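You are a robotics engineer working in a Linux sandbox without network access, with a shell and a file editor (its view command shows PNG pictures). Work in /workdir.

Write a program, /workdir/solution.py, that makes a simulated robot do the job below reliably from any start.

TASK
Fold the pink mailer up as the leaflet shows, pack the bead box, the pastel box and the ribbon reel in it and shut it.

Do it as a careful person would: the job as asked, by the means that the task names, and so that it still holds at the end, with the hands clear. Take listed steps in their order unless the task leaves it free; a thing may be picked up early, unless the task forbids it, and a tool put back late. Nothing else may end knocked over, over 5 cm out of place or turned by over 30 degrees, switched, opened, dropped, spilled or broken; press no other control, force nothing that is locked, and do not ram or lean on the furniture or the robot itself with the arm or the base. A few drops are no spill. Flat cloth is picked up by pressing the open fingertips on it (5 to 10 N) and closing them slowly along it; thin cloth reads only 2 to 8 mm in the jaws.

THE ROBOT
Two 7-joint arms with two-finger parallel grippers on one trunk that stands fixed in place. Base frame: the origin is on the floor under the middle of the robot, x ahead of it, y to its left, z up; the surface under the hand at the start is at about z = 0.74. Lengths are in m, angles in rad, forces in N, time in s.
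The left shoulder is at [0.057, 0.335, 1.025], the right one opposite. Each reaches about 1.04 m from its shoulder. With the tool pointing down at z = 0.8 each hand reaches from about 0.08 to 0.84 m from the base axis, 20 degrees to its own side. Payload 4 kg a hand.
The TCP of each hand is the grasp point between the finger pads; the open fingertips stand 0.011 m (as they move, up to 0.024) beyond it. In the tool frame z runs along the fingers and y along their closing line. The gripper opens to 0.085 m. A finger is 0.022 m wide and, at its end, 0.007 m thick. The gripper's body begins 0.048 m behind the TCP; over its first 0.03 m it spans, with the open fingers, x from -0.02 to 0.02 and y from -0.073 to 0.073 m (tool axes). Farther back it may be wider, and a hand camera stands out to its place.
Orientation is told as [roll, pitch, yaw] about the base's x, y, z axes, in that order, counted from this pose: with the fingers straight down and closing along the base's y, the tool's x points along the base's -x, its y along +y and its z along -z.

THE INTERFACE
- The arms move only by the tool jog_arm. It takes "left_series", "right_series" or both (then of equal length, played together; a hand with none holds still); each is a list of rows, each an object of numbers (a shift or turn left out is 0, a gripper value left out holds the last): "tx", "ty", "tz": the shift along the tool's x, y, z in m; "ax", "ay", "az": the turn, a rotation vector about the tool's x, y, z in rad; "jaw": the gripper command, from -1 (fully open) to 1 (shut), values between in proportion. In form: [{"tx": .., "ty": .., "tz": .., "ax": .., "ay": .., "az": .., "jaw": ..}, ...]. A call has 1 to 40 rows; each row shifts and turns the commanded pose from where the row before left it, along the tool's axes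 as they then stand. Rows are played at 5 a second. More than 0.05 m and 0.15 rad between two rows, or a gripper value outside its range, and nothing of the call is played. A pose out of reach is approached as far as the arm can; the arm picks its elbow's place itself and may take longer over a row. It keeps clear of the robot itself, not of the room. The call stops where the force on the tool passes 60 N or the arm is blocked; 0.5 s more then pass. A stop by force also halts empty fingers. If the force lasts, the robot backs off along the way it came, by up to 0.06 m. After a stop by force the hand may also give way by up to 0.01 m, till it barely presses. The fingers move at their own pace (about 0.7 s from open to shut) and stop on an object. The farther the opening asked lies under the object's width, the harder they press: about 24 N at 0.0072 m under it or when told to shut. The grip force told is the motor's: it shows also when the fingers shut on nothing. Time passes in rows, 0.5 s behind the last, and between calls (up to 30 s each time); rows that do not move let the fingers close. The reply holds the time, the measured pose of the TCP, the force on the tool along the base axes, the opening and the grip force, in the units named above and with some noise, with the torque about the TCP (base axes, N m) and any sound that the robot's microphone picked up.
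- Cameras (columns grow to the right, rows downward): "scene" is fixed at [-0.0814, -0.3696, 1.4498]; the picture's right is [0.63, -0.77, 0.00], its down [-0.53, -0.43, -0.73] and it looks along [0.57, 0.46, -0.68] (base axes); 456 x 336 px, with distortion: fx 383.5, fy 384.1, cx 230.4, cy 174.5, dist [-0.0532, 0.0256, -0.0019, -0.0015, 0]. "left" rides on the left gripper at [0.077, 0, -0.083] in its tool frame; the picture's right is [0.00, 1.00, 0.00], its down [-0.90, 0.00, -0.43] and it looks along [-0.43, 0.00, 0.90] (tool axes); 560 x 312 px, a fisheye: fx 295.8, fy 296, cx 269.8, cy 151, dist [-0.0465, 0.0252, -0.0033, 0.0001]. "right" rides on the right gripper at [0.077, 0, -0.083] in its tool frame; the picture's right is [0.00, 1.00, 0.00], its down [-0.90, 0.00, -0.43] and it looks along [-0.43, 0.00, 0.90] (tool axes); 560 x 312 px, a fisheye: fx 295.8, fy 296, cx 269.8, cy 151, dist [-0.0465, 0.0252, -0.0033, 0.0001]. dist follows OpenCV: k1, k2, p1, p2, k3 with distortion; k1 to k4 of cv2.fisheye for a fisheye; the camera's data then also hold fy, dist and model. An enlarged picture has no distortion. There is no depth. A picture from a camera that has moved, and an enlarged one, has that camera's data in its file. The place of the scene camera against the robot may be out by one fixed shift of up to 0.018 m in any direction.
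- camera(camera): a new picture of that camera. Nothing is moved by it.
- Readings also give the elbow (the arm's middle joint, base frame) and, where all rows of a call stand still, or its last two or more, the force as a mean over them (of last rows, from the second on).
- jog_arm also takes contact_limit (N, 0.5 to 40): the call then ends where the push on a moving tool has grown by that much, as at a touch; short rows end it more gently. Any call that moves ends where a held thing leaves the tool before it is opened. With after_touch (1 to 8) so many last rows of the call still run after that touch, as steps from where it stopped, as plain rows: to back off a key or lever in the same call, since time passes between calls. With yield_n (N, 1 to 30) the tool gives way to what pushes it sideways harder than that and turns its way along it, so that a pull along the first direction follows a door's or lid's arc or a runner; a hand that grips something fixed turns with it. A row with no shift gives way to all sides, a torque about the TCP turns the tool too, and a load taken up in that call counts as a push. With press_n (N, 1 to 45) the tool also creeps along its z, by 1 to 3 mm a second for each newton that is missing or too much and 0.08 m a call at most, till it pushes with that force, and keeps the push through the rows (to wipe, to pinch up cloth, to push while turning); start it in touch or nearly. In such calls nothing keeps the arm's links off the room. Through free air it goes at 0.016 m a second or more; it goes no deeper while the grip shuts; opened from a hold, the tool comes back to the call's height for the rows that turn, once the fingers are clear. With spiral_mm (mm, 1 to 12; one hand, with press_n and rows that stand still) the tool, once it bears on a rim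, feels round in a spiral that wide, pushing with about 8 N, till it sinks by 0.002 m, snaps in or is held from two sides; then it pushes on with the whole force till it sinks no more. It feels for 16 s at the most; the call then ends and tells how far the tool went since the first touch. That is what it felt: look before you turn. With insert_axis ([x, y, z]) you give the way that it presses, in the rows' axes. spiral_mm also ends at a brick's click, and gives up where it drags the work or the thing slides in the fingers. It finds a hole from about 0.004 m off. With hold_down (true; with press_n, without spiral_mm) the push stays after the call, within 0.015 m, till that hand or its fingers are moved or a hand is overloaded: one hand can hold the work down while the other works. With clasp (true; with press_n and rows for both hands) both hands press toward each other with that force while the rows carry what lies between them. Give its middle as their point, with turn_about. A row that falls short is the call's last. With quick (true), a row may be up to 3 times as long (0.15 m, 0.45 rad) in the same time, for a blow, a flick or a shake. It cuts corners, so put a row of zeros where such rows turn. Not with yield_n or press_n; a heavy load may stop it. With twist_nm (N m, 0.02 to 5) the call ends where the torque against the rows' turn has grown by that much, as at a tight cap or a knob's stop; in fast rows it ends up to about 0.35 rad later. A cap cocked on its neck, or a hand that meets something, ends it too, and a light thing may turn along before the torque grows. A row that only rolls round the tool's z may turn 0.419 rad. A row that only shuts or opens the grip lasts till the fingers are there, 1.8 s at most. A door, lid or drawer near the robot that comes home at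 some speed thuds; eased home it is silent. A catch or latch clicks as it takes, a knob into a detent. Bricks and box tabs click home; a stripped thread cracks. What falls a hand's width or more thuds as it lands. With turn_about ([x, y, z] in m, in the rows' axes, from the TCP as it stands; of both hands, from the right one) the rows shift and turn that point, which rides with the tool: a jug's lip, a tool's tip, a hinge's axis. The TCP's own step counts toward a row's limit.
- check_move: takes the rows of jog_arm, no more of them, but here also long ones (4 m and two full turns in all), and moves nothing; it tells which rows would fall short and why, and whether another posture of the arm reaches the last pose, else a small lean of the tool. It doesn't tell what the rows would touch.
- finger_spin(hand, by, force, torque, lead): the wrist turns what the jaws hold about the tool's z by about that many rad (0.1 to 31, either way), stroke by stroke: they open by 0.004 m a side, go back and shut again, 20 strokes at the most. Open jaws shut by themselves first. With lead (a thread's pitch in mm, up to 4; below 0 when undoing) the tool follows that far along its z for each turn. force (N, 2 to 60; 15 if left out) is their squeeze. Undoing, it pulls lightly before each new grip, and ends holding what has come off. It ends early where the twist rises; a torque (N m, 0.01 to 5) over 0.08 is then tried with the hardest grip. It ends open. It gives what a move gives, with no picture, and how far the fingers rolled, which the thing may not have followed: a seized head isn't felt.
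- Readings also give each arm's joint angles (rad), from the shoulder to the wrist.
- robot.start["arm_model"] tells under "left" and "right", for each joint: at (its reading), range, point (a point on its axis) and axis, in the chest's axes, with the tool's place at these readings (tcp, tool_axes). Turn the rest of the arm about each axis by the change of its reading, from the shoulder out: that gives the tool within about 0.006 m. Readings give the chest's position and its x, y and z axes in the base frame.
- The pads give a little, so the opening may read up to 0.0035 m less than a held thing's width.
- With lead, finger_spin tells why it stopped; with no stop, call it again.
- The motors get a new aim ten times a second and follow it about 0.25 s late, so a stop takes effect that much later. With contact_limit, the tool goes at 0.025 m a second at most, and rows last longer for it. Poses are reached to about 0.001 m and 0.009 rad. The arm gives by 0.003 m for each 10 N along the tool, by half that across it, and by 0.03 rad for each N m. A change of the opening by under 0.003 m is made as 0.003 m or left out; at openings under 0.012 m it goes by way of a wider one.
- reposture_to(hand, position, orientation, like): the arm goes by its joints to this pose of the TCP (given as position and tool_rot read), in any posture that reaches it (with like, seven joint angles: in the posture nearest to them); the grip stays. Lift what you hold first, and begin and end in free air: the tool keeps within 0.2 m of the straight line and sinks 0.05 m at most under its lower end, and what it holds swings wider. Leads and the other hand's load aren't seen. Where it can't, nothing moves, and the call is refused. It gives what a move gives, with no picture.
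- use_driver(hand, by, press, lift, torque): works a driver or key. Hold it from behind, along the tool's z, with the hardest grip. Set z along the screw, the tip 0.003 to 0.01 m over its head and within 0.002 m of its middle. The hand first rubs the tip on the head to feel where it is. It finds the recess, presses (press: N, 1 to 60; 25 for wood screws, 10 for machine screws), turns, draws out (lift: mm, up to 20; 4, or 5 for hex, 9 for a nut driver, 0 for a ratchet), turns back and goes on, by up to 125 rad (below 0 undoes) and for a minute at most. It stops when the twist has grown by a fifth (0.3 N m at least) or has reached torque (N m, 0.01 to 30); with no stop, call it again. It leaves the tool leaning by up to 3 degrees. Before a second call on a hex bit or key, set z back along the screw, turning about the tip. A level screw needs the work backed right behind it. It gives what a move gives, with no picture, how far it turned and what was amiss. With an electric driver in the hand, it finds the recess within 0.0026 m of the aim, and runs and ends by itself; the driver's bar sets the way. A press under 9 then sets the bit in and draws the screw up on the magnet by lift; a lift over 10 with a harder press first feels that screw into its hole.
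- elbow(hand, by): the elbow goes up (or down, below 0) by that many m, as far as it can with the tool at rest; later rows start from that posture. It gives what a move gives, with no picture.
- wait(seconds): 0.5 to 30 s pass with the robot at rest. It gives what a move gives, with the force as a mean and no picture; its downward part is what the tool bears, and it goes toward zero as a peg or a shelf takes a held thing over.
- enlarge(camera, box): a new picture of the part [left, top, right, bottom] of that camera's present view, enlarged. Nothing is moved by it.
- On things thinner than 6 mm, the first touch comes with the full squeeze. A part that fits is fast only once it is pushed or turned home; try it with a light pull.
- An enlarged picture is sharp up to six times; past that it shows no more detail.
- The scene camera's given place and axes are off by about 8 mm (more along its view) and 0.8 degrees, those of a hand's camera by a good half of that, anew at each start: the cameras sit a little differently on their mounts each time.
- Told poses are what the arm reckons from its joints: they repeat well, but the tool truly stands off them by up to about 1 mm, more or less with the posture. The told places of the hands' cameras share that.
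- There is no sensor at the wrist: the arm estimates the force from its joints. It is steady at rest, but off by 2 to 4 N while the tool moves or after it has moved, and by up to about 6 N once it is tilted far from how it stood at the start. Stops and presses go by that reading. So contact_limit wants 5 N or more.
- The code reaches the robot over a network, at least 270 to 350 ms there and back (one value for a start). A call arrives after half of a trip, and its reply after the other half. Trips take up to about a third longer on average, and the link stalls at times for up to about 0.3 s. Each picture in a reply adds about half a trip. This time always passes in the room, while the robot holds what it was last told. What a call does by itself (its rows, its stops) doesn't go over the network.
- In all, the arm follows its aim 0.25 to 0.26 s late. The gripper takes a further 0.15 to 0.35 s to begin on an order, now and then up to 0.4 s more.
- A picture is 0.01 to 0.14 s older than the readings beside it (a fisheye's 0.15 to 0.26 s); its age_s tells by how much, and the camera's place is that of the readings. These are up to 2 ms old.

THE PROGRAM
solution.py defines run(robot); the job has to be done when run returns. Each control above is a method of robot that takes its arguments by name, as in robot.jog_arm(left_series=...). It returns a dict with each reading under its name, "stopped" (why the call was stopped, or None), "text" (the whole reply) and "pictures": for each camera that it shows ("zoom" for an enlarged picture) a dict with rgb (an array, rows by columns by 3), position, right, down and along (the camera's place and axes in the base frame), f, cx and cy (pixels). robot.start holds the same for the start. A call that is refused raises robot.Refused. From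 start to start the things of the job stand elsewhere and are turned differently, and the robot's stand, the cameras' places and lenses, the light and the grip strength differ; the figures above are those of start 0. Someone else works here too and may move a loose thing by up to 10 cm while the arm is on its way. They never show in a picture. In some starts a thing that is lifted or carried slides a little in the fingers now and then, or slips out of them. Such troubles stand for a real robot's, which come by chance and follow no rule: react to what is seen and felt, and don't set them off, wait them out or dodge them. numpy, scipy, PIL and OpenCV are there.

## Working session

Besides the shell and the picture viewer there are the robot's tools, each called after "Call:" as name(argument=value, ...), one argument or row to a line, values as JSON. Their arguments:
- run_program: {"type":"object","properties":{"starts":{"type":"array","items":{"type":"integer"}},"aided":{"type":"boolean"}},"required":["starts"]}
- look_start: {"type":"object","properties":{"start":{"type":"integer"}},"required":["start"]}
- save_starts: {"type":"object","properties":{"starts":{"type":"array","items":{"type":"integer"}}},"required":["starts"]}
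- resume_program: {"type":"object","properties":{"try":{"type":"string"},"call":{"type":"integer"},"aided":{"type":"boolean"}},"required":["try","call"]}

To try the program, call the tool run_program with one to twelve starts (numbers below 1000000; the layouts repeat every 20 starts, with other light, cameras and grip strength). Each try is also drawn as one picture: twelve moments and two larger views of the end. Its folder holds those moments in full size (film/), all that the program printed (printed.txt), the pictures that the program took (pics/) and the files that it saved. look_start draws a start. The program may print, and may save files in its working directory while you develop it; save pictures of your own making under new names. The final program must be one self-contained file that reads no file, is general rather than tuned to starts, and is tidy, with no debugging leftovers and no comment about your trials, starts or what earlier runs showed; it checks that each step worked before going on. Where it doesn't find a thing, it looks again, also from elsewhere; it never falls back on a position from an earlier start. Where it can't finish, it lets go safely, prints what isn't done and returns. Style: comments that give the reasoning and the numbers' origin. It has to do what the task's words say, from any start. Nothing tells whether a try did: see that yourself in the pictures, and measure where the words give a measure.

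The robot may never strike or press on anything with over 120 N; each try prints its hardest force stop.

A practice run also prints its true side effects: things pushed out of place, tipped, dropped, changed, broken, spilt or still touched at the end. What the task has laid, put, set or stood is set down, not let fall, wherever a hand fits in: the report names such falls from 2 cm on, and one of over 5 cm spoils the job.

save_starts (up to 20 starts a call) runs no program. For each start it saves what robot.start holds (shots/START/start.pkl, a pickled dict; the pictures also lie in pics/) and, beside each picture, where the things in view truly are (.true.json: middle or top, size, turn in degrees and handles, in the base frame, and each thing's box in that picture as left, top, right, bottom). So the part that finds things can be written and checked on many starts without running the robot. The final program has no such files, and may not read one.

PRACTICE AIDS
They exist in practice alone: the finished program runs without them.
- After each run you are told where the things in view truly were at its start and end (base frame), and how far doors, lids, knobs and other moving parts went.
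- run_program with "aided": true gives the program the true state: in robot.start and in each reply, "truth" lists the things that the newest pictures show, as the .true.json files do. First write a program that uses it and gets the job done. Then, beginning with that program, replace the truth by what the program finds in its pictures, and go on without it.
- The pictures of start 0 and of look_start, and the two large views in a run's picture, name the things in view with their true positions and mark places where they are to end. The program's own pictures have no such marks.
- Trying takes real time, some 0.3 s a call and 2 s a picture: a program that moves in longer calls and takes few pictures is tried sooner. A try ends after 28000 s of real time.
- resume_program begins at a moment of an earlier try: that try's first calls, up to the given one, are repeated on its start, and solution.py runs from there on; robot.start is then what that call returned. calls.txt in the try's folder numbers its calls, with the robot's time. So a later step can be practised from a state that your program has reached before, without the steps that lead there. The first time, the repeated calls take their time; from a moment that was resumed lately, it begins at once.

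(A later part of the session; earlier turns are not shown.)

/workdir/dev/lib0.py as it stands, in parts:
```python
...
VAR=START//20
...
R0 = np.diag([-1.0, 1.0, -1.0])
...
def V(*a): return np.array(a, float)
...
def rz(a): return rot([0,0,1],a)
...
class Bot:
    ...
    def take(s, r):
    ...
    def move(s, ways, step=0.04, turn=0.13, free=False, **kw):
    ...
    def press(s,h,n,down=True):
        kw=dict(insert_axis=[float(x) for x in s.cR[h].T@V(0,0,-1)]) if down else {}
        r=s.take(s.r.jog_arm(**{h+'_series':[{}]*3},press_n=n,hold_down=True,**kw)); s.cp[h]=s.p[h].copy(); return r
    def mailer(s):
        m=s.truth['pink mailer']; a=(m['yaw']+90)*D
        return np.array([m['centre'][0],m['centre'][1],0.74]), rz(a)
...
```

Call:
run_program(
  starts=[11,31,51,71],
  aided=true,
)

```text
start 11: the program ran to its end; ended at 26 s after 14 calls; force stops 0; side effects: order box is still touched; picture: runs/018_start11/film.png
truly, at the start (base frame, m): pink mailer middle [0.406, 0.041, 0.741], turned -82.0 degrees; bead box middle [0.427, -0.313, 0.749], turned 42.0 degrees; pink mailer inside top [0.41, 0.041, 0.743], turned -82.0 degrees; pastel box middle [0.556, 0.334, 0.748], turned -3.0 degrees; ribbon reel middle [0.589, -0.267, 0.749], turned 51.0 degrees; pink mailer left back ear middle [0.479, 0.168, 0.741], turned to 0.0 degrees (shut 90.0, open 0.0); pink mailer left lid wing middle [0.57, 0.169, 0.741], turned to 0.0 degrees (shut 90.0, open 0.0); pink mailer left outer wall middle [0.389, 0.165, 0.741], turned to -0.0 degrees (shut 90.0, open 0.0); pink mailer left wall top middle [0.385, 0.199, 0.741], turned to 0.0 degrees (shut 90.0, open 0.0); pink mailer left inner wall middle [0.38, 0.233, 0.741], turned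 to 0.0 degrees (shut 90.0, open 0.0); pink mailer back wall middle [0.495, 0.053, 0.741], turned to -0.0 degrees (shut 90.0, open 0.0); pink mailer lid middle [0.584, 0.064, 0.741], turned to -0.0 degrees (shut 90.0, open 0.0); pink mailer tuck flap middle [0.668, 0.076, 0.741], turned to -0.0 degrees (shut 90.0, open 0.0); pink mailer right inner wall middle [0.431, -0.152, 0.741], turned to 0.0 degrees (shut 90.0, open 0.0); pink mailer left front ear middle [0.302, 0.144, 0.741], turned to -0.0 degrees (shut 90.0, open 0.0); pink mailer right wall top middle [0.427, -0.118, 0.741], turned to 0.0 degrees (shut 90.0, open 0.0)
truly, at the end (base frame, m): pink mailer middle [0.414, 0.041, 0.741], turned -83.0 degrees; bead box middle [0.427, -0.313, 0.749], turned 42.0 degrees; pink mailer inside top [0.417, 0.041, 0.743], turned -83.0 degrees; pastel box middle [0.556, 0.334, 0.748], turned -3.0 degrees; ribbon reel middle [0.589, -0.267, 0.749], turned 51.0 degrees; pink mailer back wall middle [0.504, 0.051, 0.742], turned to 0.1 degrees (shut 90.0, open 0.0); pink mailer front wall middle [0.324, 0.03, 0.744], turned to 3.8 degrees (shut 90.0, open 0.0); pink mailer left outer wall middle [0.398, 0.165, 0.742], turned to 0.4 degrees (shut 90.0, open 0.0); pink mailer left front ear middle [0.311, 0.145, 0.744], turned to 0.3 degrees (shut 90.0, open 0.0); pink mailer left back ear middle [0.488, 0.167, 0.742], turned to 0.6 degrees (shut 90.0, open 0.0); pink mailer right outer wall middle [0.429, -0.084, 0.742], turned to 0.4 degrees (shut 90.0, open 0.0); pink mailer left wall top middle [0.394, 0.199, 0.742], turned to -0.1 degrees (shut 90.0, open 0.0); pink mailer right back ear middle [0.516, -0.064, 0.742], turned to 0.5 degrees (shut 90.0, open 0.0);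 pink mailer right front ear middle [0.339, -0.086, 0.744], turned to 0.4 degrees (shut 90.0, open 0.0); pink mailer right wall top middle [0.433, -0.118, 0.742], turned to -0.0 degrees (shut 90.0, open 0.0); pink mailer lid middle [0.592, 0.062, 0.742], turned to -0.1 degrees (shut 90.0, open 0.0)
truly, parts that move: pink mailer left back ear turns from 90 (shut) to 0 (open) degrees: 0 at the start, 0 to 0.6 on the way, 0.6 at the end; pink mailer left lid wing turns from 90 (shut) to 0 (open) degrees: 0 at the start, 0 to 0 on the way, 0 at the end; pink mailer left outer wall turns from 90 (shut) to 0 (open) degrees: -0 at the start, -0 to 0.6 on the way, 0.4 at the end; pink mailer left wall top turns from 90 (shut) to 0 (open) degrees: 0 at the start, -0.1 to 0 on the way, -0.1 at the end; pink mailer left inner wall turns from 90 (shut) to 0 (open) degrees: 0 at the start, 0 to 0 on the way, 0 at the end; pink mailer back wall turns from 90 (shut) to 0 (open) degrees: -0 at the start, -0 to 0.1 on the way, 0.1 at the end; pink mailer lid turns from 90 (shut) to 0 (open) degrees: -0 at the start, -0.1 to -0 on the way, -0.1 at the end; pink mailer tuck flap turns from 90 (shut) to 0 (open) degrees: -0 at the start, -0 to -0 on the way, -0 at the end
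{'right': array([-0.0002,  0.0007,  0.0007]), 'left': array([ 0.0003, -0.0004, -0.0002])}
0.10000000000013642
a t=13.0 err [-4.8 -0.6  0.8] fL [-9.5  0.2  6.5] fR [-7.4 -8.  40. ] | M 406,41,0 y8 t0 | 
arc20 t=14.8 err [-3.1  0.6 -2.1] fL [-5.8  2.4 -0.9] fR [-5.7 -5.7 40.4] | M 408,42,0 y7 t0 | FW16.3 ROW0.8
arc40 t=16.4 err [ 0.5 -0.   0.1] fL [-1.5  1.   1.8] fR [-5.1 -5.9 42.5] | M 409,43,0 y7 t0 | FW3.1 ROW0.7
rel t=17.8 err [ 0.4 -0.4  0.5] fL [ 0.  -0.4  1.1] fR [-5.1 -5.9 42.6] | M 409,43,0 y7 t0 | FW3.1 ROW0.7
p t=21.7 err [ 2.2  2.2 17.3] fL [0.7 0.4 1.8] fR [-3.9 -4.8 24.4] | M 409,43,0 y7 t0 | FW3.1 ROW0.7
drag t=23.5 err [ 2.7  7.9 -0.9] fL [0.5 0.2 1.5] fR [-0.2  6.  23.5] | M 411,29,0 y7 t0 | FW3.4 LBE0.6 LOW0.6
drag t=25.4 err [ 0.8 -9.4  0.1] fL [0.7 0.1 2.4] fR [-1.4 -8.4 22.7] | M 414,41,0 y7 t0 | FW3.8 LBE0.6 RBE0.6

start 31: the program ran to its end; ended at 27 s after 14 calls; force stops 0; side effects: order box is still touched; picture: runs/018_start31/film.png
truly, at the start (base frame, m): pink mailer middle [0.406, 0.041, 0.741], turned -82.0 degrees; bead box middle [0.427, -0.313, 0.749], turned 42.0 degrees; pink mailer inside top [0.41, 0.041, 0.743], turned -82.0 degrees; pastel box middle [0.556, 0.334, 0.748], turned -3.0 degrees; ribbon reel middle [0.589, -0.267, 0.749], turned 51.0 degrees; pink mailer left back ear middle [0.479, 0.168, 0.741], turned to 0.0 degrees (shut 90.0, open 0.0); pink mailer left lid wing middle [0.57, 0.169, 0.741], turned to 0.0 degrees (shut 90.0, open 0.0); pink mailer left wall top middle [0.385, 0.199, 0.741], turned to 0.0 degrees (shut 90.0, open 0.0); pink mailer left inner wall middle [0.38, 0.233, 0.741], turned to 0.0 degrees (shut 90.0, open 0.0); pink mailer left outer wall middle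 [0.389, 0.165, 0.741], turned to -0.0 degrees (shut 90.0, open 0.0); pink mailer right inner wall middle [0.431, -0.152, 0.741], turned to 0.0 degrees (shut 90.0, open 0.0); pink mailer right wall top middle [0.427, -0.118, 0.741], turned to 0.0 degrees (shut 90.0, open 0.0); pink mailer back wall middle [0.495, 0.053, 0.741], turned to -0.0 degrees (shut 90.0, open 0.0); pink mailer right back ear middle [0.509, -0.063, 0.741], turned to 0.0 degrees (shut 90.0, open 0.0); pink mailer right outer wall middle [0.422, -0.083, 0.741], turned to -0.0 degrees (shut 90.0, open 0.0); pink mailer lid middle [0.584, 0.064, 0.741], turned to -0.0 degrees (shut 90.0, open 0.0)
truly, at the end (base frame, m): pink mailer middle [0.412, 0.04, 0.741], turned -83.0 degrees; bead box middle [0.427, -0.313, 0.749], turned 42.0 degrees; pink mailer inside top [0.416, 0.04, 0.743], turned -83.0 degrees; pastel box middle [0.556, 0.334, 0.748], turned -3.0 degrees; ribbon reel middle [0.589, -0.267, 0.749], turned 51.0 degrees; pink mailer back wall middle [0.502, 0.051, 0.742], turned to 0.0 degrees (shut 90.0, open 0.0); pink mailer front wall middle [0.324, 0.028, 0.749], turned to 13.6 degrees (shut 90.0, open 0.0); pink mailer left outer wall middle [0.396, 0.164, 0.742], turned to 0.1 degrees (shut 90.0, open 0.0); pink mailer left front ear middle [0.31, 0.143, 0.749], turned to 0.4 degrees (shut 90.0, open 0.0); pink mailer left back ear middle [0.486, 0.166, 0.742], turned to 0.5 degrees (shut 90.0, open 0.0); pink mailer right outer wall middle [0.429, -0.084, 0.742], turned to 0.2 degrees (shut 90.0, open 0.0); pink mailer left wall top middle [0.392, 0.198, 0.742], turned to 0.0 degrees (shut 90.0, open 0.0); pink mailer right back ear middle [0.516, -0.064, 0.742], turned to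 0.4 degrees (shut 90.0, open 0.0); pink mailer right front ear middle [0.34, -0.087, 0.749], turned to 0.2 degrees (shut 90.0, open 0.0); pink mailer right wall top middle [0.433, -0.119, 0.742], turned to -0.0 degrees (shut 90.0, open 0.0); pink mailer lid middle [0.59, 0.063, 0.742], turned to -0.0 degrees (shut 90.0, open 0.0)
truly, parts that move: pink mailer left back ear turns from 90 (shut) to 0 (open) degrees: 0 at the start, 0 to 0.5 on the way, 0.5 at the end; pink mailer left lid wing turns from 90 (shut) to 0 (open) degrees: 0 at the start, 0 to 0 on the way, 0 at the end; pink mailer left wall top turns from 90 (shut) to 0 (open) degrees: 0 at the start, -0.1 to 0 on the way, 0 at the end; pink mailer left inner wall turns from 90 (shut) to 0 (open) degrees: 0 at the start, 0 to 0 on the way, 0 at the end; pink mailer left outer wall turns from 90 (shut) to 0 (open) degrees: -0 at the start, -0 to 0.6 on the way, 0.1 at the end; pink mailer right inner wall turns from 90 (shut) to 0 (open) degrees: 0 at the start, 0 to 0 on the way, 0 at the end; pink mailer right wall top turns from 90 (shut) to 0 (open) degrees: 0 at the start, -0.1 to 0 on the way, -0 at the end; pink mailer back wall turns from 90 (shut) to 0 (open) degrees: -0 at the start, -0 to 0.2 on the way, 0 at the end
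{'right': array([-0.0006,  0.0001, -0.0005]), 'left': array([-0.0006,  0.0001,  0.0003])}
0.10000000000013642
a t=13.6 err [-5.4 -0.   0.4] fL [-11.8   2.3   4.2] fR [-6.5 -7.1 39.9] | M 408,42,0 y7 t0 | FW1.0 LBE0.5 LOW0.5 ROW0.5
arc20 t=15.4 err [-4.1  0.3 -2.1] fL [-9.5  2.9 -1.5] fR [-5.4 -6.6 41.5] | M 410,43,0 y7 t0 | FW15.6 LBE0.5 LOW0.6 ROW0.7
arc40 t=17.1 err [-2.1 -0.8 -0.8] fL [-7.6  2.9  0. ] fR [-5.1 -6.1 41.2] | M 410,43,0 y7 t0 | FW37.4 LBE0.5 LOW0.6 ROW0.7
rel t=18.5 err [ 1.1 -0.4 -0. ] fL [-0.9  1.3  0. ] fR [-5.3 -6.3 41.4] | M 410,43,0 y7 t0 | FW13.6 LBE0.5 LOW0.6 ROW0.7
  stopped: stopped in row 2 (right hand): the held thing left the tool; the commanded pose is now the measured one
p t=22.8 err [ 3.2  2.1 17.4] fL [-0.7  1.3  0.8] fR [-3.3 -3.6 12.1] | M 410,43,0 y7 t0 | FW13.6 LBE0.5 LOW0.6 ROW0.5
drag t=24.7 err [ 1.2  5.3 -0.8] fL [-0.5  1.2  0.9] fR [-0.3  5.5 10.8] | M 411,24,0 y7 t0 | FW13.6 LBE0.5
drag t=26.6 err [ 0.6 -6.3 -0.1] fL [-0.6  1.2  1. ] fR [ 0.2 -6.9 11.4] | M 412,40,0 y7 t0 | FW13.6 LBE0.5

start 51: the program ran to its end; ended at 27 s after 14 calls; force stops 0; side effects: order box is still touched; picture: runs/018_start51/film.png
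truly, at the start (base frame, m): pink mailer middle [0.406, 0.041, 0.741], turned -82.0 degrees; bead box middle [0.427, -0.313, 0.749], turned 42.0 degrees; pink mailer inside top [0.41, 0.041, 0.743], turned -82.0 degrees; pastel box middle [0.556, 0.334, 0.748], turned -3.0 degrees; ribbon reel middle [0.589, -0.267, 0.749], turned 51.0 degrees; pink mailer left back ear middle [0.479, 0.168, 0.741], turned to 0.0 degrees (shut 90.0, open 0.0); pink mailer left lid wing middle [0.57, 0.169, 0.741], turned to 0.0 degrees (shut 90.0, open 0.0); pink mailer left outer wall middle [0.389, 0.165, 0.741], turned to -0.0 degrees (shut 90.0, open 0.0); pink mailer left wall top middle [0.385, 0.199, 0.741], turned to 0.0 degrees (shut 90.0, open 0.0); pink mailer back wall middle [0.495, 0.053, 0.741], turned to -0.0 degrees (shut 90.0, open 0.0); pink mailer left inner wall middle [0.38, 0.233, 0.741], turned to 0.0 degrees (shut 90.0, open 0.0); pink mailer lid middle [0.584, 0.064, 0.741], turned to -0.0 degrees (shut 90.0, open 0.0); pink mailer tuck flap middle [0.668, 0.076, 0.741], turned to -0.0 degrees (shut 90.0, open 0.0); pink mailer left front ear middle [0.302, 0.144, 0.741], turned to -0.0 degrees (shut 90.0, open 0.0); pink mailer right inner wall middle [0.431, -0.152, 0.741], turned to 0.0 degrees (shut 90.0, open 0.0); pink mailer right wall top middle [0.427, -0.118, 0.741], turned to 0.0 degrees (shut 90.0, open 0.0)
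truly, at the end (base frame, m): pink mailer middle [0.411, 0.041, 0.741], turned -83.0 degrees; bead box middle [0.427, -0.313, 0.749], turned 42.0 degrees; pink mailer inside top [0.415, 0.042, 0.743], turned -83.0 degrees; pastel box middle [0.556, 0.334, 0.748], turned -3.0 degrees; ribbon reel middle [0.589, -0.267, 0.749], turned 51.0 degrees; pink mailer back wall middle [0.501, 0.053, 0.742], turned to 0.1 degrees (shut 90.0, open 0.0); pink mailer front wall middle [0.322, 0.029, 0.742], turned to 0.6 degrees (shut 90.0, open 0.0); pink mailer left outer wall middle [0.395, 0.165, 0.742], turned to 0.0 degrees (shut 90.0, open 0.0); pink mailer left front ear middle [0.307, 0.145, 0.742], turned to 0.5 degrees (shut 90.0, open 0.0); pink mailer right outer wall middle [0.427, -0.083, 0.742], turned to 0.6 degrees (shut 90.0, open 0.0); pink mailer left back ear middle [0.484, 0.168, 0.742], turned to 0.6 degrees (shut 90.0, open 0.0); pink mailer right back ear middle [0.515, -0.063, 0.742], turned to 0.4 degrees (shut 90.0, open 0.0); pink mailer left wall top middle [0.39, 0.2, 0.742], turned to -0.0 degrees (shut 90.0, open 0.0); pink mailer right front ear middle [0.338, -0.086, 0.742], turned to 0.4 degrees (shut 90.0, open 0.0); pink mailer right wall top middle [0.432, -0.117, 0.742], turned to 0.0 degrees (shut 90.0, open 0.0); pink mailer lid middle [0.589, 0.064, 0.742], turned to -0.1 degrees (shut 90.0, open 0.0)
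truly, parts that move: pink mailer left back ear turns from 90 (shut) to 0 (open) degrees: 0 at the start, 0 to 0.6 on the way, 0.6 at the end; pink mailer left lid wing turns from 90 (shut) to 0 (open) degrees: 0 at the start, 0 to 0 on the way, 0 at the end; pink mailer left outer wall turns from 90 (shut) to 0 (open) degrees: -0 at the start, -0 to 0.6 on the way, 0 at the end; pink mailer left wall top turns from 90 (shut) to 0 (open) degrees: 0 at the start, -0.1 to 0 on the way, -0 at the end; pink mailer back wall turns from 90 (shut) to 0 (open) degrees: -0 at the start, -0 to 0.1 on the way, 0.1 at the end; pink mailer left inner wall turns from 90 (shut) to 0 (open) degrees: 0 at the start, 0 to 0 on the way, 0 at the end; pink mailer lid turns from 90 (shut) to 0 (open) degrees: -0 at the start, -0.1 to -0 on the way, -0.1 at the end; pink mailer tuck flap turns from 90 (shut) to 0 (open) degrees: -0 at the start, -0 to -0 on the way, -0 at the end
{'right': array([-0.0001,  0.0006,  0.0004]), 'left': array([-0.0001,  0.0005,  0.0005])}
0.3000000000000682
a t=13.7 err [-4.2 -0.4  0.5] fL [-7.4 -1.6  2.2] fR [ -8.7 -10.3  40.3] | M 406,41,0 y8 t0 | 
arc20 t=15.7 err [-0.2 -0.5  0.3] fL [ 1.  -0.7 -2.1] fR [-7.6 -6.9 40.6] | M 408,42,0 y7 t0 | FW0.6 ROW0.7
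arc40 t=17.3 err [-0.4  0.1  0. ] fL [-0.8 -1.5 -0.7] fR [-7.4 -6.6 40.3] | M 408,42,0 y7 t0 | FW0.6 ROW0.7
rel t=18.8 err [-0.2 -0.4  0.3] fL [-1.3  1.4  0.4] fR [-7.5 -7.  40.2] | M 408,42,0 y7 t0 | FW0.6 ROW0.7
p t=22.8 err [ 1.6  2.6 19. ] fL [0.3 0.9 1.2] fR [-4.9 -4.9 18.5] | M 408,42,0 y7 t0 | FW0.5 ROW0.6
drag t=24.6 err [ 2.9  8.2 -0.8] fL [0.2 1.1 1.1] fR [-1.   7.3 17.9] | M 409,27,0 y7 t0 | FW0.5 LBE0.6 LFE0.6 LOW0.6
  stopped: stopped in row 5 (right hand): the held thing left the tool; the commanded pose is now the measured one
drag t=26.6 err [  1.5 -13.8   1.2] fL [-0.1 -0.5  0.1] fR [-1.6 -1.3  2.9] | M 411,41,0 y7 t0 | FW0.6 LBE0.6 LFE0.5 ROW0.6

start 71: the program ran to its end; ended at 26 s after 14 calls; force stops 3, the hardest at 60 N; side effects: order box is still touched; picture: runs/018_start71/film.png
truly, at the start (base frame, m): pink mailer middle [0.406, 0.041, 0.741], turned -82.0 degrees; bead box middle [0.427, -0.313, 0.749], turned 42.0 degrees; pink mailer inside top [0.41, 0.041, 0.743], turned -82.0 degrees; pastel box middle [0.556, 0.334, 0.748], turned -3.0 degrees; ribbon reel middle [0.589, -0.267, 0.749], turned 51.0 degrees; pink mailer left back ear middle [0.479, 0.168, 0.741], turned to 0.0 degrees (shut 90.0, open 0.0); pink mailer left lid wing middle [0.57, 0.169, 0.741], turned to 0.0 degrees (shut 90.0, open 0.0); pink mailer left outer wall middle [0.389, 0.165, 0.741], turned to -0.0 degrees (shut 90.0, open 0.0); pink mailer left wall top middle [0.385, 0.199, 0.741], turned to 0.0 degrees (shut 90.0, open 0.0); pink mailer back wall middle [0.495, 0.053, 0.741], turned to -0.0 degrees (shut 90.0, open 0.0); pink mailer lid middle [0.584, 0.064, 0.741], turned to -0.0 degrees (shut 90.0, open 0.0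); pink mailer left inner wall middle [0.38, 0.233, 0.741], turned to 0.0 degrees (shut 90.0, open 0.0); pink mailer tuck flap middle [0.668, 0.076, 0.741], turned to -0.0 degrees (shut 90.0, open 0.0); pink mailer left front ear middle [0.302, 0.144, 0.741], turned to -0.0 degrees (shut 90.0, open 0.0); pink mailer right lid wing middle [0.598, -0.04, 0.741], turned to 0.0 degrees (shut 90.0, open 0.0); pink mailer right inner wall middle [0.431, -0.152, 0.741], turned to 0.0 degrees (shut 90.0, open 0.0)
truly, at the end (base frame, m): pink mailer middle [0.419, 0.057, 0.741], turned -82.0 degrees; bead box middle [0.427, -0.313, 0.749], turned 42.0 degrees; pink mailer inside top [0.423, 0.057, 0.743], turned -82.0 degrees; pastel box middle [0.556, 0.334, 0.748], turned -3.0 degrees; ribbon reel middle [0.589, -0.267, 0.749], turned 51.0 degrees; pink mailer front wall middle [0.33, 0.045, 0.742], turned to 0.9 degrees (shut 90.0, open 0.0); pink mailer back wall middle [0.509, 0.069, 0.742], turned to 0.0 degrees (shut 90.0, open 0.0); pink mailer left outer wall middle [0.402, 0.181, 0.742], turned to 0.2 degrees (shut 90.0, open 0.0); pink mailer left front ear middle [0.315, 0.16, 0.742], turned to 0.6 degrees (shut 90.0, open 0.0); pink mailer left back ear middle [0.492, 0.184, 0.742], turned to 0.6 degrees (shut 90.0, open 0.0); pink mailer left wall top middle [0.398, 0.215, 0.742], turned to -0.2 degrees (shut 90.0, open 0.0); pink mailer right front ear middle [0.346, -0.07, 0.742], turned to 0.7 degrees (shut 90.0, open 0.0); pink mailer right outer wall middle [0.436, -0.067, 0.742], turned to 0.7 degrees (shut 90.0, open 0.0); pink mailer right back ear middle [0.523, -0.046, 0.742], turned to 0.6 degrees (shut 90.0, open 0.0); pink mailer left inner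 wall middle [0.393, 0.249, 0.742], turned to -0.1 degrees (shut 90.0, open 0.0); pink mailer right wall top middle [0.441, -0.101, 0.742], turned to -0.0 degrees (shut 90.0, open 0.0)
truly, parts that move: pink mailer left back ear turns from 90 (shut) to 0 (open) degrees: 0 at the start, 0 to 0.7 on the way, 0.6 at the end; pink mailer left lid wing turns from 90 (shut) to 0 (open) degrees: 0 at the start, 0 to 0 on the way, 0 at the end; pink mailer left outer wall turns from 90 (shut) to 0 (open) degrees: -0 at the start, -0 to 0.8 on the way, 0.2 at the end; pink mailer left wall top turns from 90 (shut) to 0 (open) degrees: 0 at the start, -0.2 to 0 on the way, -0.2 at the end; pink mailer back wall turns from 90 (shut) to 0 (open) degrees: -0 at the start, -0 to 0.1 on the way, 0 at the end; pink mailer lid turns from 90 (shut) to 0 (open) degrees: -0 at the start, -0.1 to -0 on the way, -0.1 at the end; pink mailer left inner wall turns from 90 (shut) to 0 (open) degrees: 0 at the start, -0.1 to 0 on the way, -0.1 at the end; pink mailer tuck flap turns from 90 (shut) to 0 (open) degrees: -0 at the start, -0 to -0 on the way, -0 at the end
{'right': array([ 0.0001, -0.0004, -0.0004]), 'left': array([-0.0002,  0.0002, -0.0008])}
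-0.39999999999997726
  stopped: stopped in row 4 (right hand): the force on the tool passed its limit at 60 N (the readings are from after the stop); the commanded pose is now the measured one
a t=13.4 err [-6.7 -1.   0.5] fL [ 1.7 -1.1 -1.2] fR [ 0.  -2.   1.6] | M 409,42,0 y8 t0 | LOW0.5
arc20 t=15.2 err [ 0.3  0.  -0.4] fL [ 1.6 -2.  -0.9] fR [1.9 0.2 0.9] | M 414,43,0 y8 t0 | FW1.3
arc40 t=16.9 err [-0.4  0.6 -0.3] fL [ 0.3 -1.7 -0.8] fR [ 1.2 -0.3  1.7] | M 414,43,0 y8 t0 | FW1.3
rel t=18.3 err [0.3 0.1 0.1] fL [ 1.  -1.6 -2.8] fR [ 1.1 -0.3  0.8] | M 414,43,0 y8 t0 | FW1.3
p t=22.5 err [ 0.7  1.7 17.6] fL [ 0.9 -1.1 -2.6] fR [ -6.8 -10.   32. ] | M 414,43,0 y8 t0 | FW1.3
  stopped: stopped in row 5 (right hand): the force on the tool passed its limit at 60 N (the readings are from after the stop); the commanded pose is now the measured one
drag t=24.1 err [ 1.7 30.5  0.6] fL [ 0.9 -1.3 -2.7] fR [-0.6 -1.2 -0.1] | M 415,40,0 y8 t0 | FW1.2 LBE0.7 LFE0.6 LOW0.8
  stopped: stopped in row 5 (right hand): the force on the tool passed its limit at 60 N (the readings are from after the stop); the commanded pose is now the measured one
drag t=26.1 err [ 4.  -7.7 -0.7] fL [ 0.4 -0.5 -2.4] fR [ 0.6 -2.5  3.3] | M 419,57,0 y8 t0 | FW0.9 LBE0.6 LFE0.6 RBE0.6 RFE0.7 ROW0.7
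```

View /workdir/dev/m1.png

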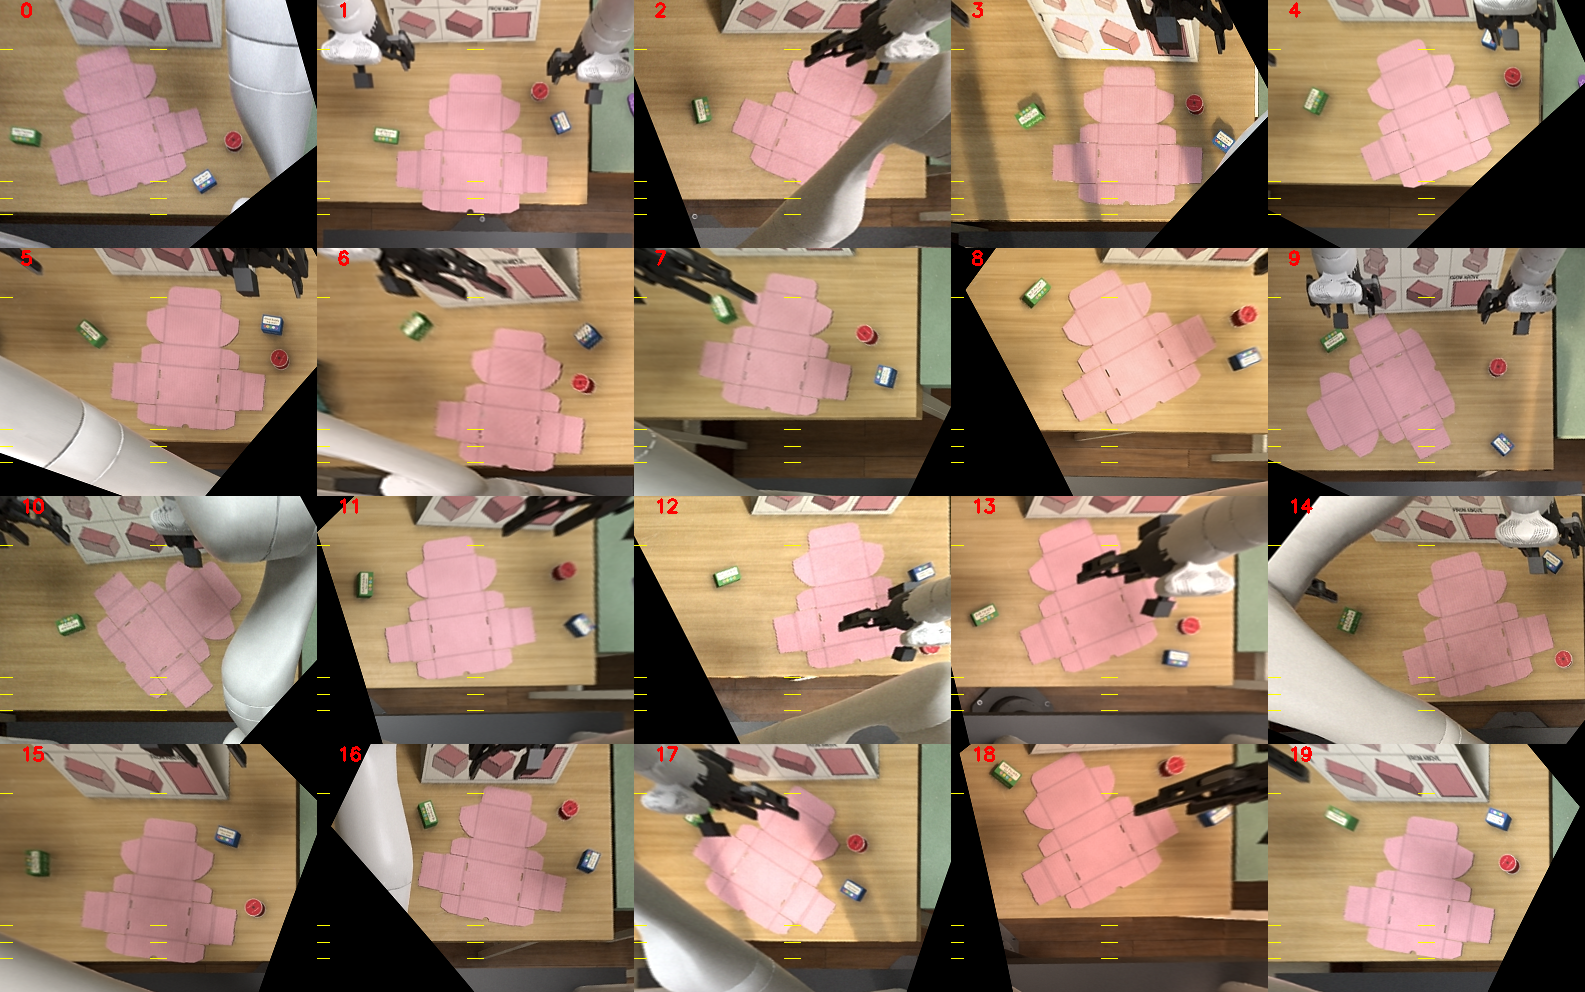

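```bash
cd /workdir
cat > dev/e10.py <<'E'
def run(robot):
    b=Bot(robot)
    c,M=b.mailer()
    W=lambda x,y,z: c+M@V(x,y,z)/1000
    h='right'
    j,TL=[(1,0.0236),(-1,0.011)][VAR]
    R=M@R0
    b.move({h:[(W(20,0,60+TL*1000),R,j),(W(20,0,10+TL*1000),R,j)]},free=True)
    b.take(robot.camera(camera='right'))
    def lg(t):
        c1,M1=b.mailer(); print(t,'hand',np.round((b.p[h]-p0)*1000,1),'yaw %.1f'%(Rot.from_matrix(b.R[h]@R.T).as_rotvec()[2]/D),'card',np.round((c1+M1@V(.02,0,0)-W(20,0,0))[:2]*1000),'yaw',b.truth['pink mailer']['yaw']+82,'f',b.f[h],'gap',b.gap[h])
    b.move({h:[(W(20,0,-10+TL*1000),R,j)]},step=0.003,contact_limit=6); p0=b.p[h].copy()
    for n in (6,14):
        b.press(h,n); lg(f'press {n}')
        for d,st in ((V(0,-.02,0),.005),(V(0,-.02,0),.005),(V(0,.04,0),.02),(V(-.02,0,0),.005),(V(-.02,0,0),.005),(V(.04,0,0),.02)):
            b.move({h:[(b.cp[h]+d,b.cR[h],j)]},step=st,press_n=n); lg(str(d))
        if VAR==1:
            for a in (-15,15):
                b.move({h:[(b.cp[h],rz(a*D)@b.cR[h],j)]},turn=0.05,press_n=n); lg(f'turn {a}')
    b.press(h,14)
    for d,st in ((V(0,-.04,0),.005),(V(-.04,0,0),.005)):
        b.move({h:[(b.cp[h]+d,b.cR[h],j)]},step=st); lg('plain '+str(d))
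    print(b.last['text'])
E
cat dev/lib0.py dev/e10.py > solution.py
```

```text
(no output)
```

Call:
run_program(
  starts=[11,31],
  aided=true,
)

```text
start 11: the program ran to its end; ended at 33 s after 20 calls; force stops 0; side effects: order box is still touched; picture: runs/019_start11/film.png
truly, at the start (base frame, m): pink mailer middle [0.406, 0.041, 0.741], turned -82.0 degrees; bead box middle [0.427, -0.313, 0.749], turned 42.0 degrees; pink mailer inside top [0.41, 0.041, 0.743], turned -82.0 degrees; pastel box middle [0.556, 0.334, 0.748], turned -3.0 degrees; ribbon reel middle [0.589, -0.267, 0.749], turned 51.0 degrees; pink mailer left back ear middle [0.479, 0.168, 0.741], turned to 0.0 degrees (shut 90.0, open 0.0); pink mailer left lid wing middle [0.57, 0.169, 0.741], turned to 0.0 degrees (shut 90.0, open 0.0); pink mailer left outer wall middle [0.389, 0.165, 0.741], turned to -0.0 degrees (shut 90.0, open 0.0); pink mailer left wall top middle [0.385, 0.199, 0.741], turned to 0.0 degrees (shut 90.0, open 0.0); pink mailer left inner wall middle [0.38, 0.233, 0.741], turned to 0.0 degrees (shut 90.0, open 0.0); pink mailer back wall middle [0.495, 0.053, 0.741], turned to -0.0 degrees (shut 90.0, open 0.0); pink mailer lid middle [0.584, 0.064, 0.741], turned to -0.0 degrees (shut 90.0, open 0.0); pink mailer tuck flap middle [0.668, 0.076, 0.741], turned to -0.0 degrees (shut 90.0, open 0.0); pink mailer right inner wall middle [0.431, -0.152, 0.741], turned to 0.0 degrees (shut 90.0, open 0.0); pink mailer left front ear middle [0.302, 0.144, 0.741], turned to -0.0 degrees (shut 90.0, open 0.0); pink mailer right wall top middle [0.427, -0.118, 0.741], turned to 0.0 degrees (shut 90.0, open 0.0)
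truly, at the end (base frame, m): pink mailer middle [0.38, 0.017, 0.741], turned -83.0 degrees; bead box middle [0.427, -0.313, 0.749], turned 42.0 degrees; pink mailer inside top [0.384, 0.018, 0.743], turned -83.0 degrees; pastel box middle [0.556, 0.334, 0.748], turned -3.0 degrees; ribbon reel middle [0.589, -0.267, 0.749], turned 51.0 degrees; pink mailer back wall middle [0.47, 0.029, 0.741], turned to 0.0 degrees (shut 90.0, open 0.0); pink mailer front wall middle [0.291, 0.006, 0.742], turned to 0.2 degrees (shut 90.0, open 0.0); pink mailer right outer wall middle [0.396, -0.106, 0.742], turned to 0.0 degrees (shut 90.0, open 0.0); pink mailer right back ear middle [0.483, -0.086, 0.742], turned to 0.0 degrees (shut 90.0, open 0.0); pink mailer left outer wall middle [0.364, 0.141, 0.742], turned to 0.0 degrees (shut 90.0, open 0.0); pink mailer right front ear middle [0.306, -0.109, 0.742], turned to 0.0 degrees (shut 90.0, open 0.0); pink mailer right wall top middle [0.4, -0.141, 0.742], turned to -0.0 degrees (shut 90.0, open 0.0); pink mailer left back ear middle [0.454, 0.144, 0.742], turned to 0.0 degrees (shut 90.0, open 0.0); pink mailer left front ear middle [0.277, 0.121, 0.742], turned to 0.0 degrees (shut 90.0, open 0.0); pink mailer lid middle [0.558, 0.04, 0.742], turned to 0.0 degrees (shut 90.0, open 0.0); pink mailer left wall top middle [0.36, 0.176, 0.742], turned to 0.0 degrees (shut 90.0, open 0.0)
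truly, parts that move: pink mailer left back ear turns from 90 (shut) to 0 (open) degrees: 0 at the start, 0 to 0.1 on the way, 0 at the end; pink mailer left lid wing turns from 90 (shut) to 0 (open) degrees: 0 at the start, 0 to 0 on the way, 0 at the end; pink mailer left outer wall turns from 90 (shut) to 0 (open) degrees: -0 at the start, -0 to 0.1 on the way, 0 at the end; pink mailer left wall top turns from 90 (shut) to 0 (open) degrees: 0 at the start, 0 to 0 on the way, 0 at the end; pink mailer left inner wall turns from 90 (shut) to 0 (open) degrees: 0 at the start, 0 to 0 on the way, 0 at the end; pink mailer back wall turns from 90 (shut) to 0 (open) degrees: -0 at the start, -0 to -0 on the way, 0 at the end; pink mailer lid turns from 90 (shut) to 0 (open) degrees: -0 at the start, -0 to -0 on the way, 0 at the end; pink mailer tuck flap turns from 90 (shut) to 0 (open) degrees: -0 at the start, -0 to -0 on the way, -0 at the end
press 6 hand [ 0.1  0.  -0.2] yaw -0.1 card [0. 0.] yaw 0.0 f [-0.7 -0.7  6.8] gap 0.0
[ 0.   -0.02  0.  ] hand [  0.2 -19.    0.1] yaw 0.0 card [ 0. -7.] yaw 0.0 f [-0.1  2.9  6.1] gap 0.0
[ 0.   -0.02  0.  ] hand [ -0.3 -40.2   0.1] yaw -0.0 card [  0. -17.] yaw 0.0 f [0.4 3.2 6.2] gap 0.0
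[0.   0.04 0.  ] hand [ 0.3 -2.4  0.1] yaw -0.1 card [ 1. -6.] yaw 0.0 f [-0.5 -1.8  8.8] gap 0.0
[-0.02  0.    0.  ] hand [-19.4  -0.8  -0.1] yaw 0.0 card [-7. -5.] yaw 0.0 f [ 3.6 -0.2  5.1] gap 0.0
[-0.02  0.    0.  ] hand [-40.8  -0.6   0. ] yaw 0.0 card [-16.  -5.] yaw 0.0 f [3.1 1.3 5.9] gap 0.0
[0.04 0.   0.  ] hand [-1.7 -0.6  0. ] yaw 0.0 card [-6. -4.] yaw -1.0 f [-1.6 -1.1  4.2] gap 0.0
press 14 hand [-1.8 -0.5 -0.2] yaw 0.0 card [-6. -4.] yaw -1.0 f [-3.6 -4.5 14.6] gap 0.0
[ 0.   -0.02  0.  ] hand [ -0.2 -15.9  -0.1] yaw -0.0 card [ -5. -12.] yaw 0.0 f [-0.3  5.5 11.9] gap 0.0
[ 0.   -0.02  0.  ] hand [ -0.2 -36.4  -0.1] yaw -0.0 card [ -4. -22.] yaw 0.0 f [ 0.2  4.1 12.9] gap 0.0
[0.   0.04 0.  ] hand [ 1.3 -3.8 -0.1] yaw -0.2 card [-3. -6.] yaw -1.0 f [-0.1 -6.7 15.2] gap 0.0
[-0.02  0.    0.  ] hand [-16.1  -0.2  -0.3] yaw -0.2 card [-12.  -4.] yaw -1.0 f [ 5.7 -1.1 14.4] gap 0.0
[-0.02  0.    0.  ] hand [-35.9  -0.1  -0.4] yaw -0.2 card [-23.  -4.] yaw 0.0 f [ 5.7  1.1 13.6] gap 0.0
[0.04 0.   0.  ] hand [-4.4  1.3 -0.2] yaw 0.2 card [-9. -3.] yaw -1.0 f [-5.2 -0.9 16.6] gap 0.0
plain [ 0.   -0.04  0.  ] hand [ -0.5 -36.2  -0.1] yaw 0.1 card [ -6. -21.] yaw -1.0 f [ 0.2  4.7 13.3] gap 0.0
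plain [-0.04  0.    0.  ] hand [-36.4 -40.3  -0.2] yaw -0.1 card [-26. -24.] yaw -1.0 f [ 5.3 -1.7 13.4] gap 0.0
clock: 32.8
left_position: [0.5089, 0.1898, 1.0127]
left_tool_rot: [0.0, 0.0, 0.0]
left_force: [-0.1, 0.0, 2.3]
left_torque: [0.12, -0.14, -0.11]
left_finger_gap: 0.0853
left_gripper_force: 0.0
left_joint angles: [-0.093, 0.487, -0.625, 1.426, 0.286, 1.319, 2.594]
left_elbow: [0.252, 0.3542, 1.3982]
right_position: [0.3889, 0.0043, 0.7665]
right_tool_rot: [-0.002, -0.009, 0.138]
right_force: [5.3, -1.7, 13.4]
right_torque: [0.25, -0.01, -0.04]
right_finger_gap: 0.0
right_gripper_force: 32.2
right_joint angles: [0.34, 0.904, -0.742, 1.759, 0.829, 0.815, 1.785]
right_elbow: [0.3719, -0.227, 1.2881]
right joints allow a turn about the tool's z of: [6.283, -1.571]
chest position: [-0.0002, -0.0, 1.0249]
chest axes: [[1.0, 0.0, 0.0001], [0.0, 1.0, 0.0], [-0.0001, 0.0, 1.0]]

start 31: the program ran to its end; ended at 43 s after 24 calls; force stops 0; side effects: order box is still touched; picture: runs/019_start31/film.png
truly, at the start (base frame, m): pink mailer middle [0.406, 0.041, 0.741], turned -82.0 degrees; bead box middle [0.427, -0.313, 0.749], turned 42.0 degrees; pink mailer inside top [0.41, 0.041, 0.743], turned -82.0 degrees; pastel box middle [0.556, 0.334, 0.748], turned -3.0 degrees; ribbon reel middle [0.589, -0.267, 0.749], turned 51.0 degrees; pink mailer left back ear middle [0.479, 0.168, 0.741], turned to 0.0 degrees (shut 90.0, open 0.0); pink mailer left lid wing middle [0.57, 0.169, 0.741], turned to 0.0 degrees (shut 90.0, open 0.0); pink mailer left wall top middle [0.385, 0.199, 0.741], turned to 0.0 degrees (shut 90.0, open 0.0); pink mailer left inner wall middle [0.38, 0.233, 0.741], turned to 0.0 degrees (shut 90.0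, open 0.0); pink mailer left outer wall middle [0.389, 0.165, 0.741], turned to -0.0 degrees (shut 90.0, open 0.0); pink mailer right inner wall middle [0.431, -0.152, 0.741], turned to 0.0 degrees (shut 90.0, open 0.0); pink mailer right wall top middle [0.427, -0.118, 0.741], turned to 0.0 degrees (shut 90.0, open 0.0); pink mailer back wall middle [0.495, 0.053, 0.741], turned to -0.0 degrees (shut 90.0, open 0.0); pink mailer right back ear middle [0.509, -0.063, 0.741], turned to 0.0 degrees (shut 90.0, open 0.0); pink mailer right outer wall middle [0.422, -0.083, 0.741], turned to -0.0 degrees (shut 90.0, open 0.0); pink mailer lid middle [0.584, 0.064, 0.741], turned to -0.0 degrees (shut 90.0, open 0.0)
truly, at the end (base frame, m): pink mailer middle [0.362, 0.017, 0.741], turned -83.0 degrees; bead box middle [0.427, -0.313, 0.749], turned 42.0 degrees; pink mailer inside top [0.366, 0.018, 0.743], turned -83.0 degrees; pastel box middle [0.556, 0.334, 0.748], turned -3.0 degrees; ribbon reel middle [0.589, -0.267, 0.749], turned 51.0 degrees; pink mailer back wall middle [0.452, 0.027, 0.741], turned to 0.0 degrees (shut 90.0, open 0.0); pink mailer right outer wall middle [0.376, -0.107, 0.742], turned to 0.2 degrees (shut 90.0, open 0.0); pink mailer right back ear middle [0.463, -0.088, 0.742], turned to 0.8 degrees (shut 90.0, open 0.0); pink mailer front wall middle [0.272, 0.007, 0.742], turned to 0.5 degrees (shut 90.0, open 0.0); pink mailer left outer wall middle [0.347, 0.141, 0.742], turned to 0.1 degrees (shut 90.0, open 0.0); pink mailer right wall top middle [0.38, -0.142, 0.742], turned to 0.0 degrees (shut 90.0, open 0.0); pink mailer left back ear middle [0.437, 0.143, 0.742], turned to 0.8 degrees (shut 90.0, open 0.0); pink mailer lid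 middle [0.54, 0.037, 0.742], turned to -0.0 degrees (shut 90.0, open 0.0); pink mailer right front ear middle [0.286, -0.108, 0.742], turned to 0.5 degrees (shut 90.0, open 0.0); pink mailer right lid wing middle [0.552, -0.067, 0.742], turned to 0.1 degrees (shut 90.0, open 0.0); pink mailer left front ear middle [0.26, 0.122, 0.742], turned to 0.4 degrees (shut 90.0, open 0.0)
truly, parts that move: pink mailer left back ear turns from 90 (shut) to 0 (open) degrees: 0 at the start, 0 to 0.8 on the way, 0.8 at the end; pink mailer left lid wing turns from 90 (shut) to 0 (open) degrees: 0 at the start, 0 to 0 on the way, 0 at the end; pink mailer left wall top turns from 90 (shut) to 0 (open) degrees: 0 at the start, -0.1 to 0 on the way, -0.1 at the end; pink mailer left inner wall turns from 90 (shut) to 0 (open) degrees: 0 at the start, 0 to 0 on the way, 0 at the end; pink mailer left outer wall turns from 90 (shut) to 0 (open) degrees: -0 at the start, -0 to 0.5 on the way, 0.1 at the end; pink mailer right inner wall turns from 90 (shut) to 0 (open) degrees: 0 at the start, 0 to 0 on the way, 0 at the end; pink mailer right wall top turns from 90 (shut) to 0 (open) degrees: 0 at the start, 0 to 0 on the way, 0 at the end; pink mailer back wall turns from 90 (shut) to 0 (open) degrees: -0 at the start, -0 to 0.2 on the way, 0 at the end
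w -0.1 card [ 1. -2.] yaw 0.0 f [ 0.4 -4.2  7.1] gap 0.0855
[-0.02  0.    0.  ] hand [-19.5  -0.7   0.3] yaw -0.0 card [-12.  -1.] yaw -1.0 f [ 3.3 -0.7  4.7] gap 0.0851
[-0.02  0.    0.  ] hand [-39.8   0.    0.1] yaw -0.0 card [-24.  -1.] yaw -1.0 f [ 4.5 -1.4  4.4] gap 0.0851
[0.04 0.   0.  ] hand [-3.   0.5 -0.2] yaw 0.2 card [-2. -1.] yaw -1.0 f [-5.  -1.8  7.1] gap 0.0855
turn -15 hand [-1.5  0.7 -0.2] yaw -14.4 card [-2. -1.] yaw -1.0 f [-0.5 -1.1  5.7] gap 0.0851
turn 15 hand [-1.1  0.7 -0.2] yaw -0.3 card [-2. -1.] yaw -1.0 f [-1.2 -1.4  7.6] gap 0.0855
press 14 hand [-1.1  0.7 -0.4] yaw -0.3 card [-2. -1.] yaw -1.0 f [-2.6 -2.8 13.2] gap 0.0855
[ 0.   -0.02  0.  ] hand [ -0.7 -14.2  -1.1] yaw 0.0 card [-2. -8.] yaw -1.0 f [ 0.3  6.7 12.6] gap 0.0868
[ 0.   -0.02  0.  ] hand [ -0.2 -35.1  -1. ] yaw -0.1 card [ -2. -18.] yaw 0.0 f [-0.9  6.5 13.7] gap 0.0868
[0.   0.04 0.  ] hand [ 0.6 -3.3 -1.1] yaw -0.3 card [ 0. -4.] yaw -1.0 f [-1.6 -8.6 15.9] gap 0.0868
[-0.02  0.    0.  ] hand [-16.3  -0.5  -1.8] yaw -0.1 card [-14.  -2.] yaw -1.0 f [ 6.2 -1.6 12.9] gap 0.0874
[-0.02  0.    0.  ] hand [-37.1   0.1  -2.5] yaw -0.2 card [-34.  -1.] yaw -1.0 f [ 5.3 -1.1 12.4] gap 0.0881
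[0.04 0.   0.  ] hand [-4.4  1.7 -3.4] yaw 0.1 card [-11.   1.] yaw -1.0 f [-7.1 -1.  15.3] gap 0.0881
turn -15 hand [ 0.7  1.2 -4.2] yaw -14.4 card [-11.   1.] yaw -1.0 f [ 0.6 -1.2 13.1] gap 0.0881
turn 15 hand [-0.4  1.4 -4.7] yaw -0.6 card [-11.   1.] yaw -1.0 f [-0.5 -0.7 14.5] gap 0.0881
plain [ 0.   -0.04  0.  ] hand [  0.2 -33.8  -2.4] yaw 0.1 card [-12. -20.] yaw 0.0 f [-0.7  7.8 16.6] gap 0.0871
plain [-0.04  0.    0.  ] hand [-35.2 -39.9  -3.1] yaw -0.0 card [-44. -24.] yaw -1.0 f [ 7.1  0.2 16.5] gap 0.0881
clock: 42.4
left_position: [0.4942, 0.2261, 1.0106]
left_tool_rot: [0.0, 0.0, 0.0]
left_force: [-0.5, 0.6, 1.4]
left_torque: [-0.1, -0.11, 0.07]
left_finger_gap: 0.0851
left_gripper_force: 0.0
left_joint angles: [-0.475, 0.665, -1.258, 1.504, 0.635, 1.433, 2.335]
left_elbow: [0.282, 0.455, 1.359]
right_position: [0.3909, 0.004, 0.7504]
right_tool_rot: [0.005, -0.009, 0.139]
right_force: [7.1, 0.2, 16.5]
right_torque: [-0.18, 0.0, -0.04]
right_finger_gap: 0.0881
right_gripper_force: 1.7
right_joint angles: [0.412, 0.887, -0.597, 1.77, 0.735, 0.71, 1.868]
right_elbow: [0.359, -0.2059, 1.2941]
right joints allow a turn about the tool's z of: [6.283, -1.571]
chest position: [-0.0002, -0.0, 1.0248]
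chest axes: [[1.0, 0.0, 0.0001], [0.0, 1.0, 0.0], [-0.0001, 0.0, 1.0]]
```

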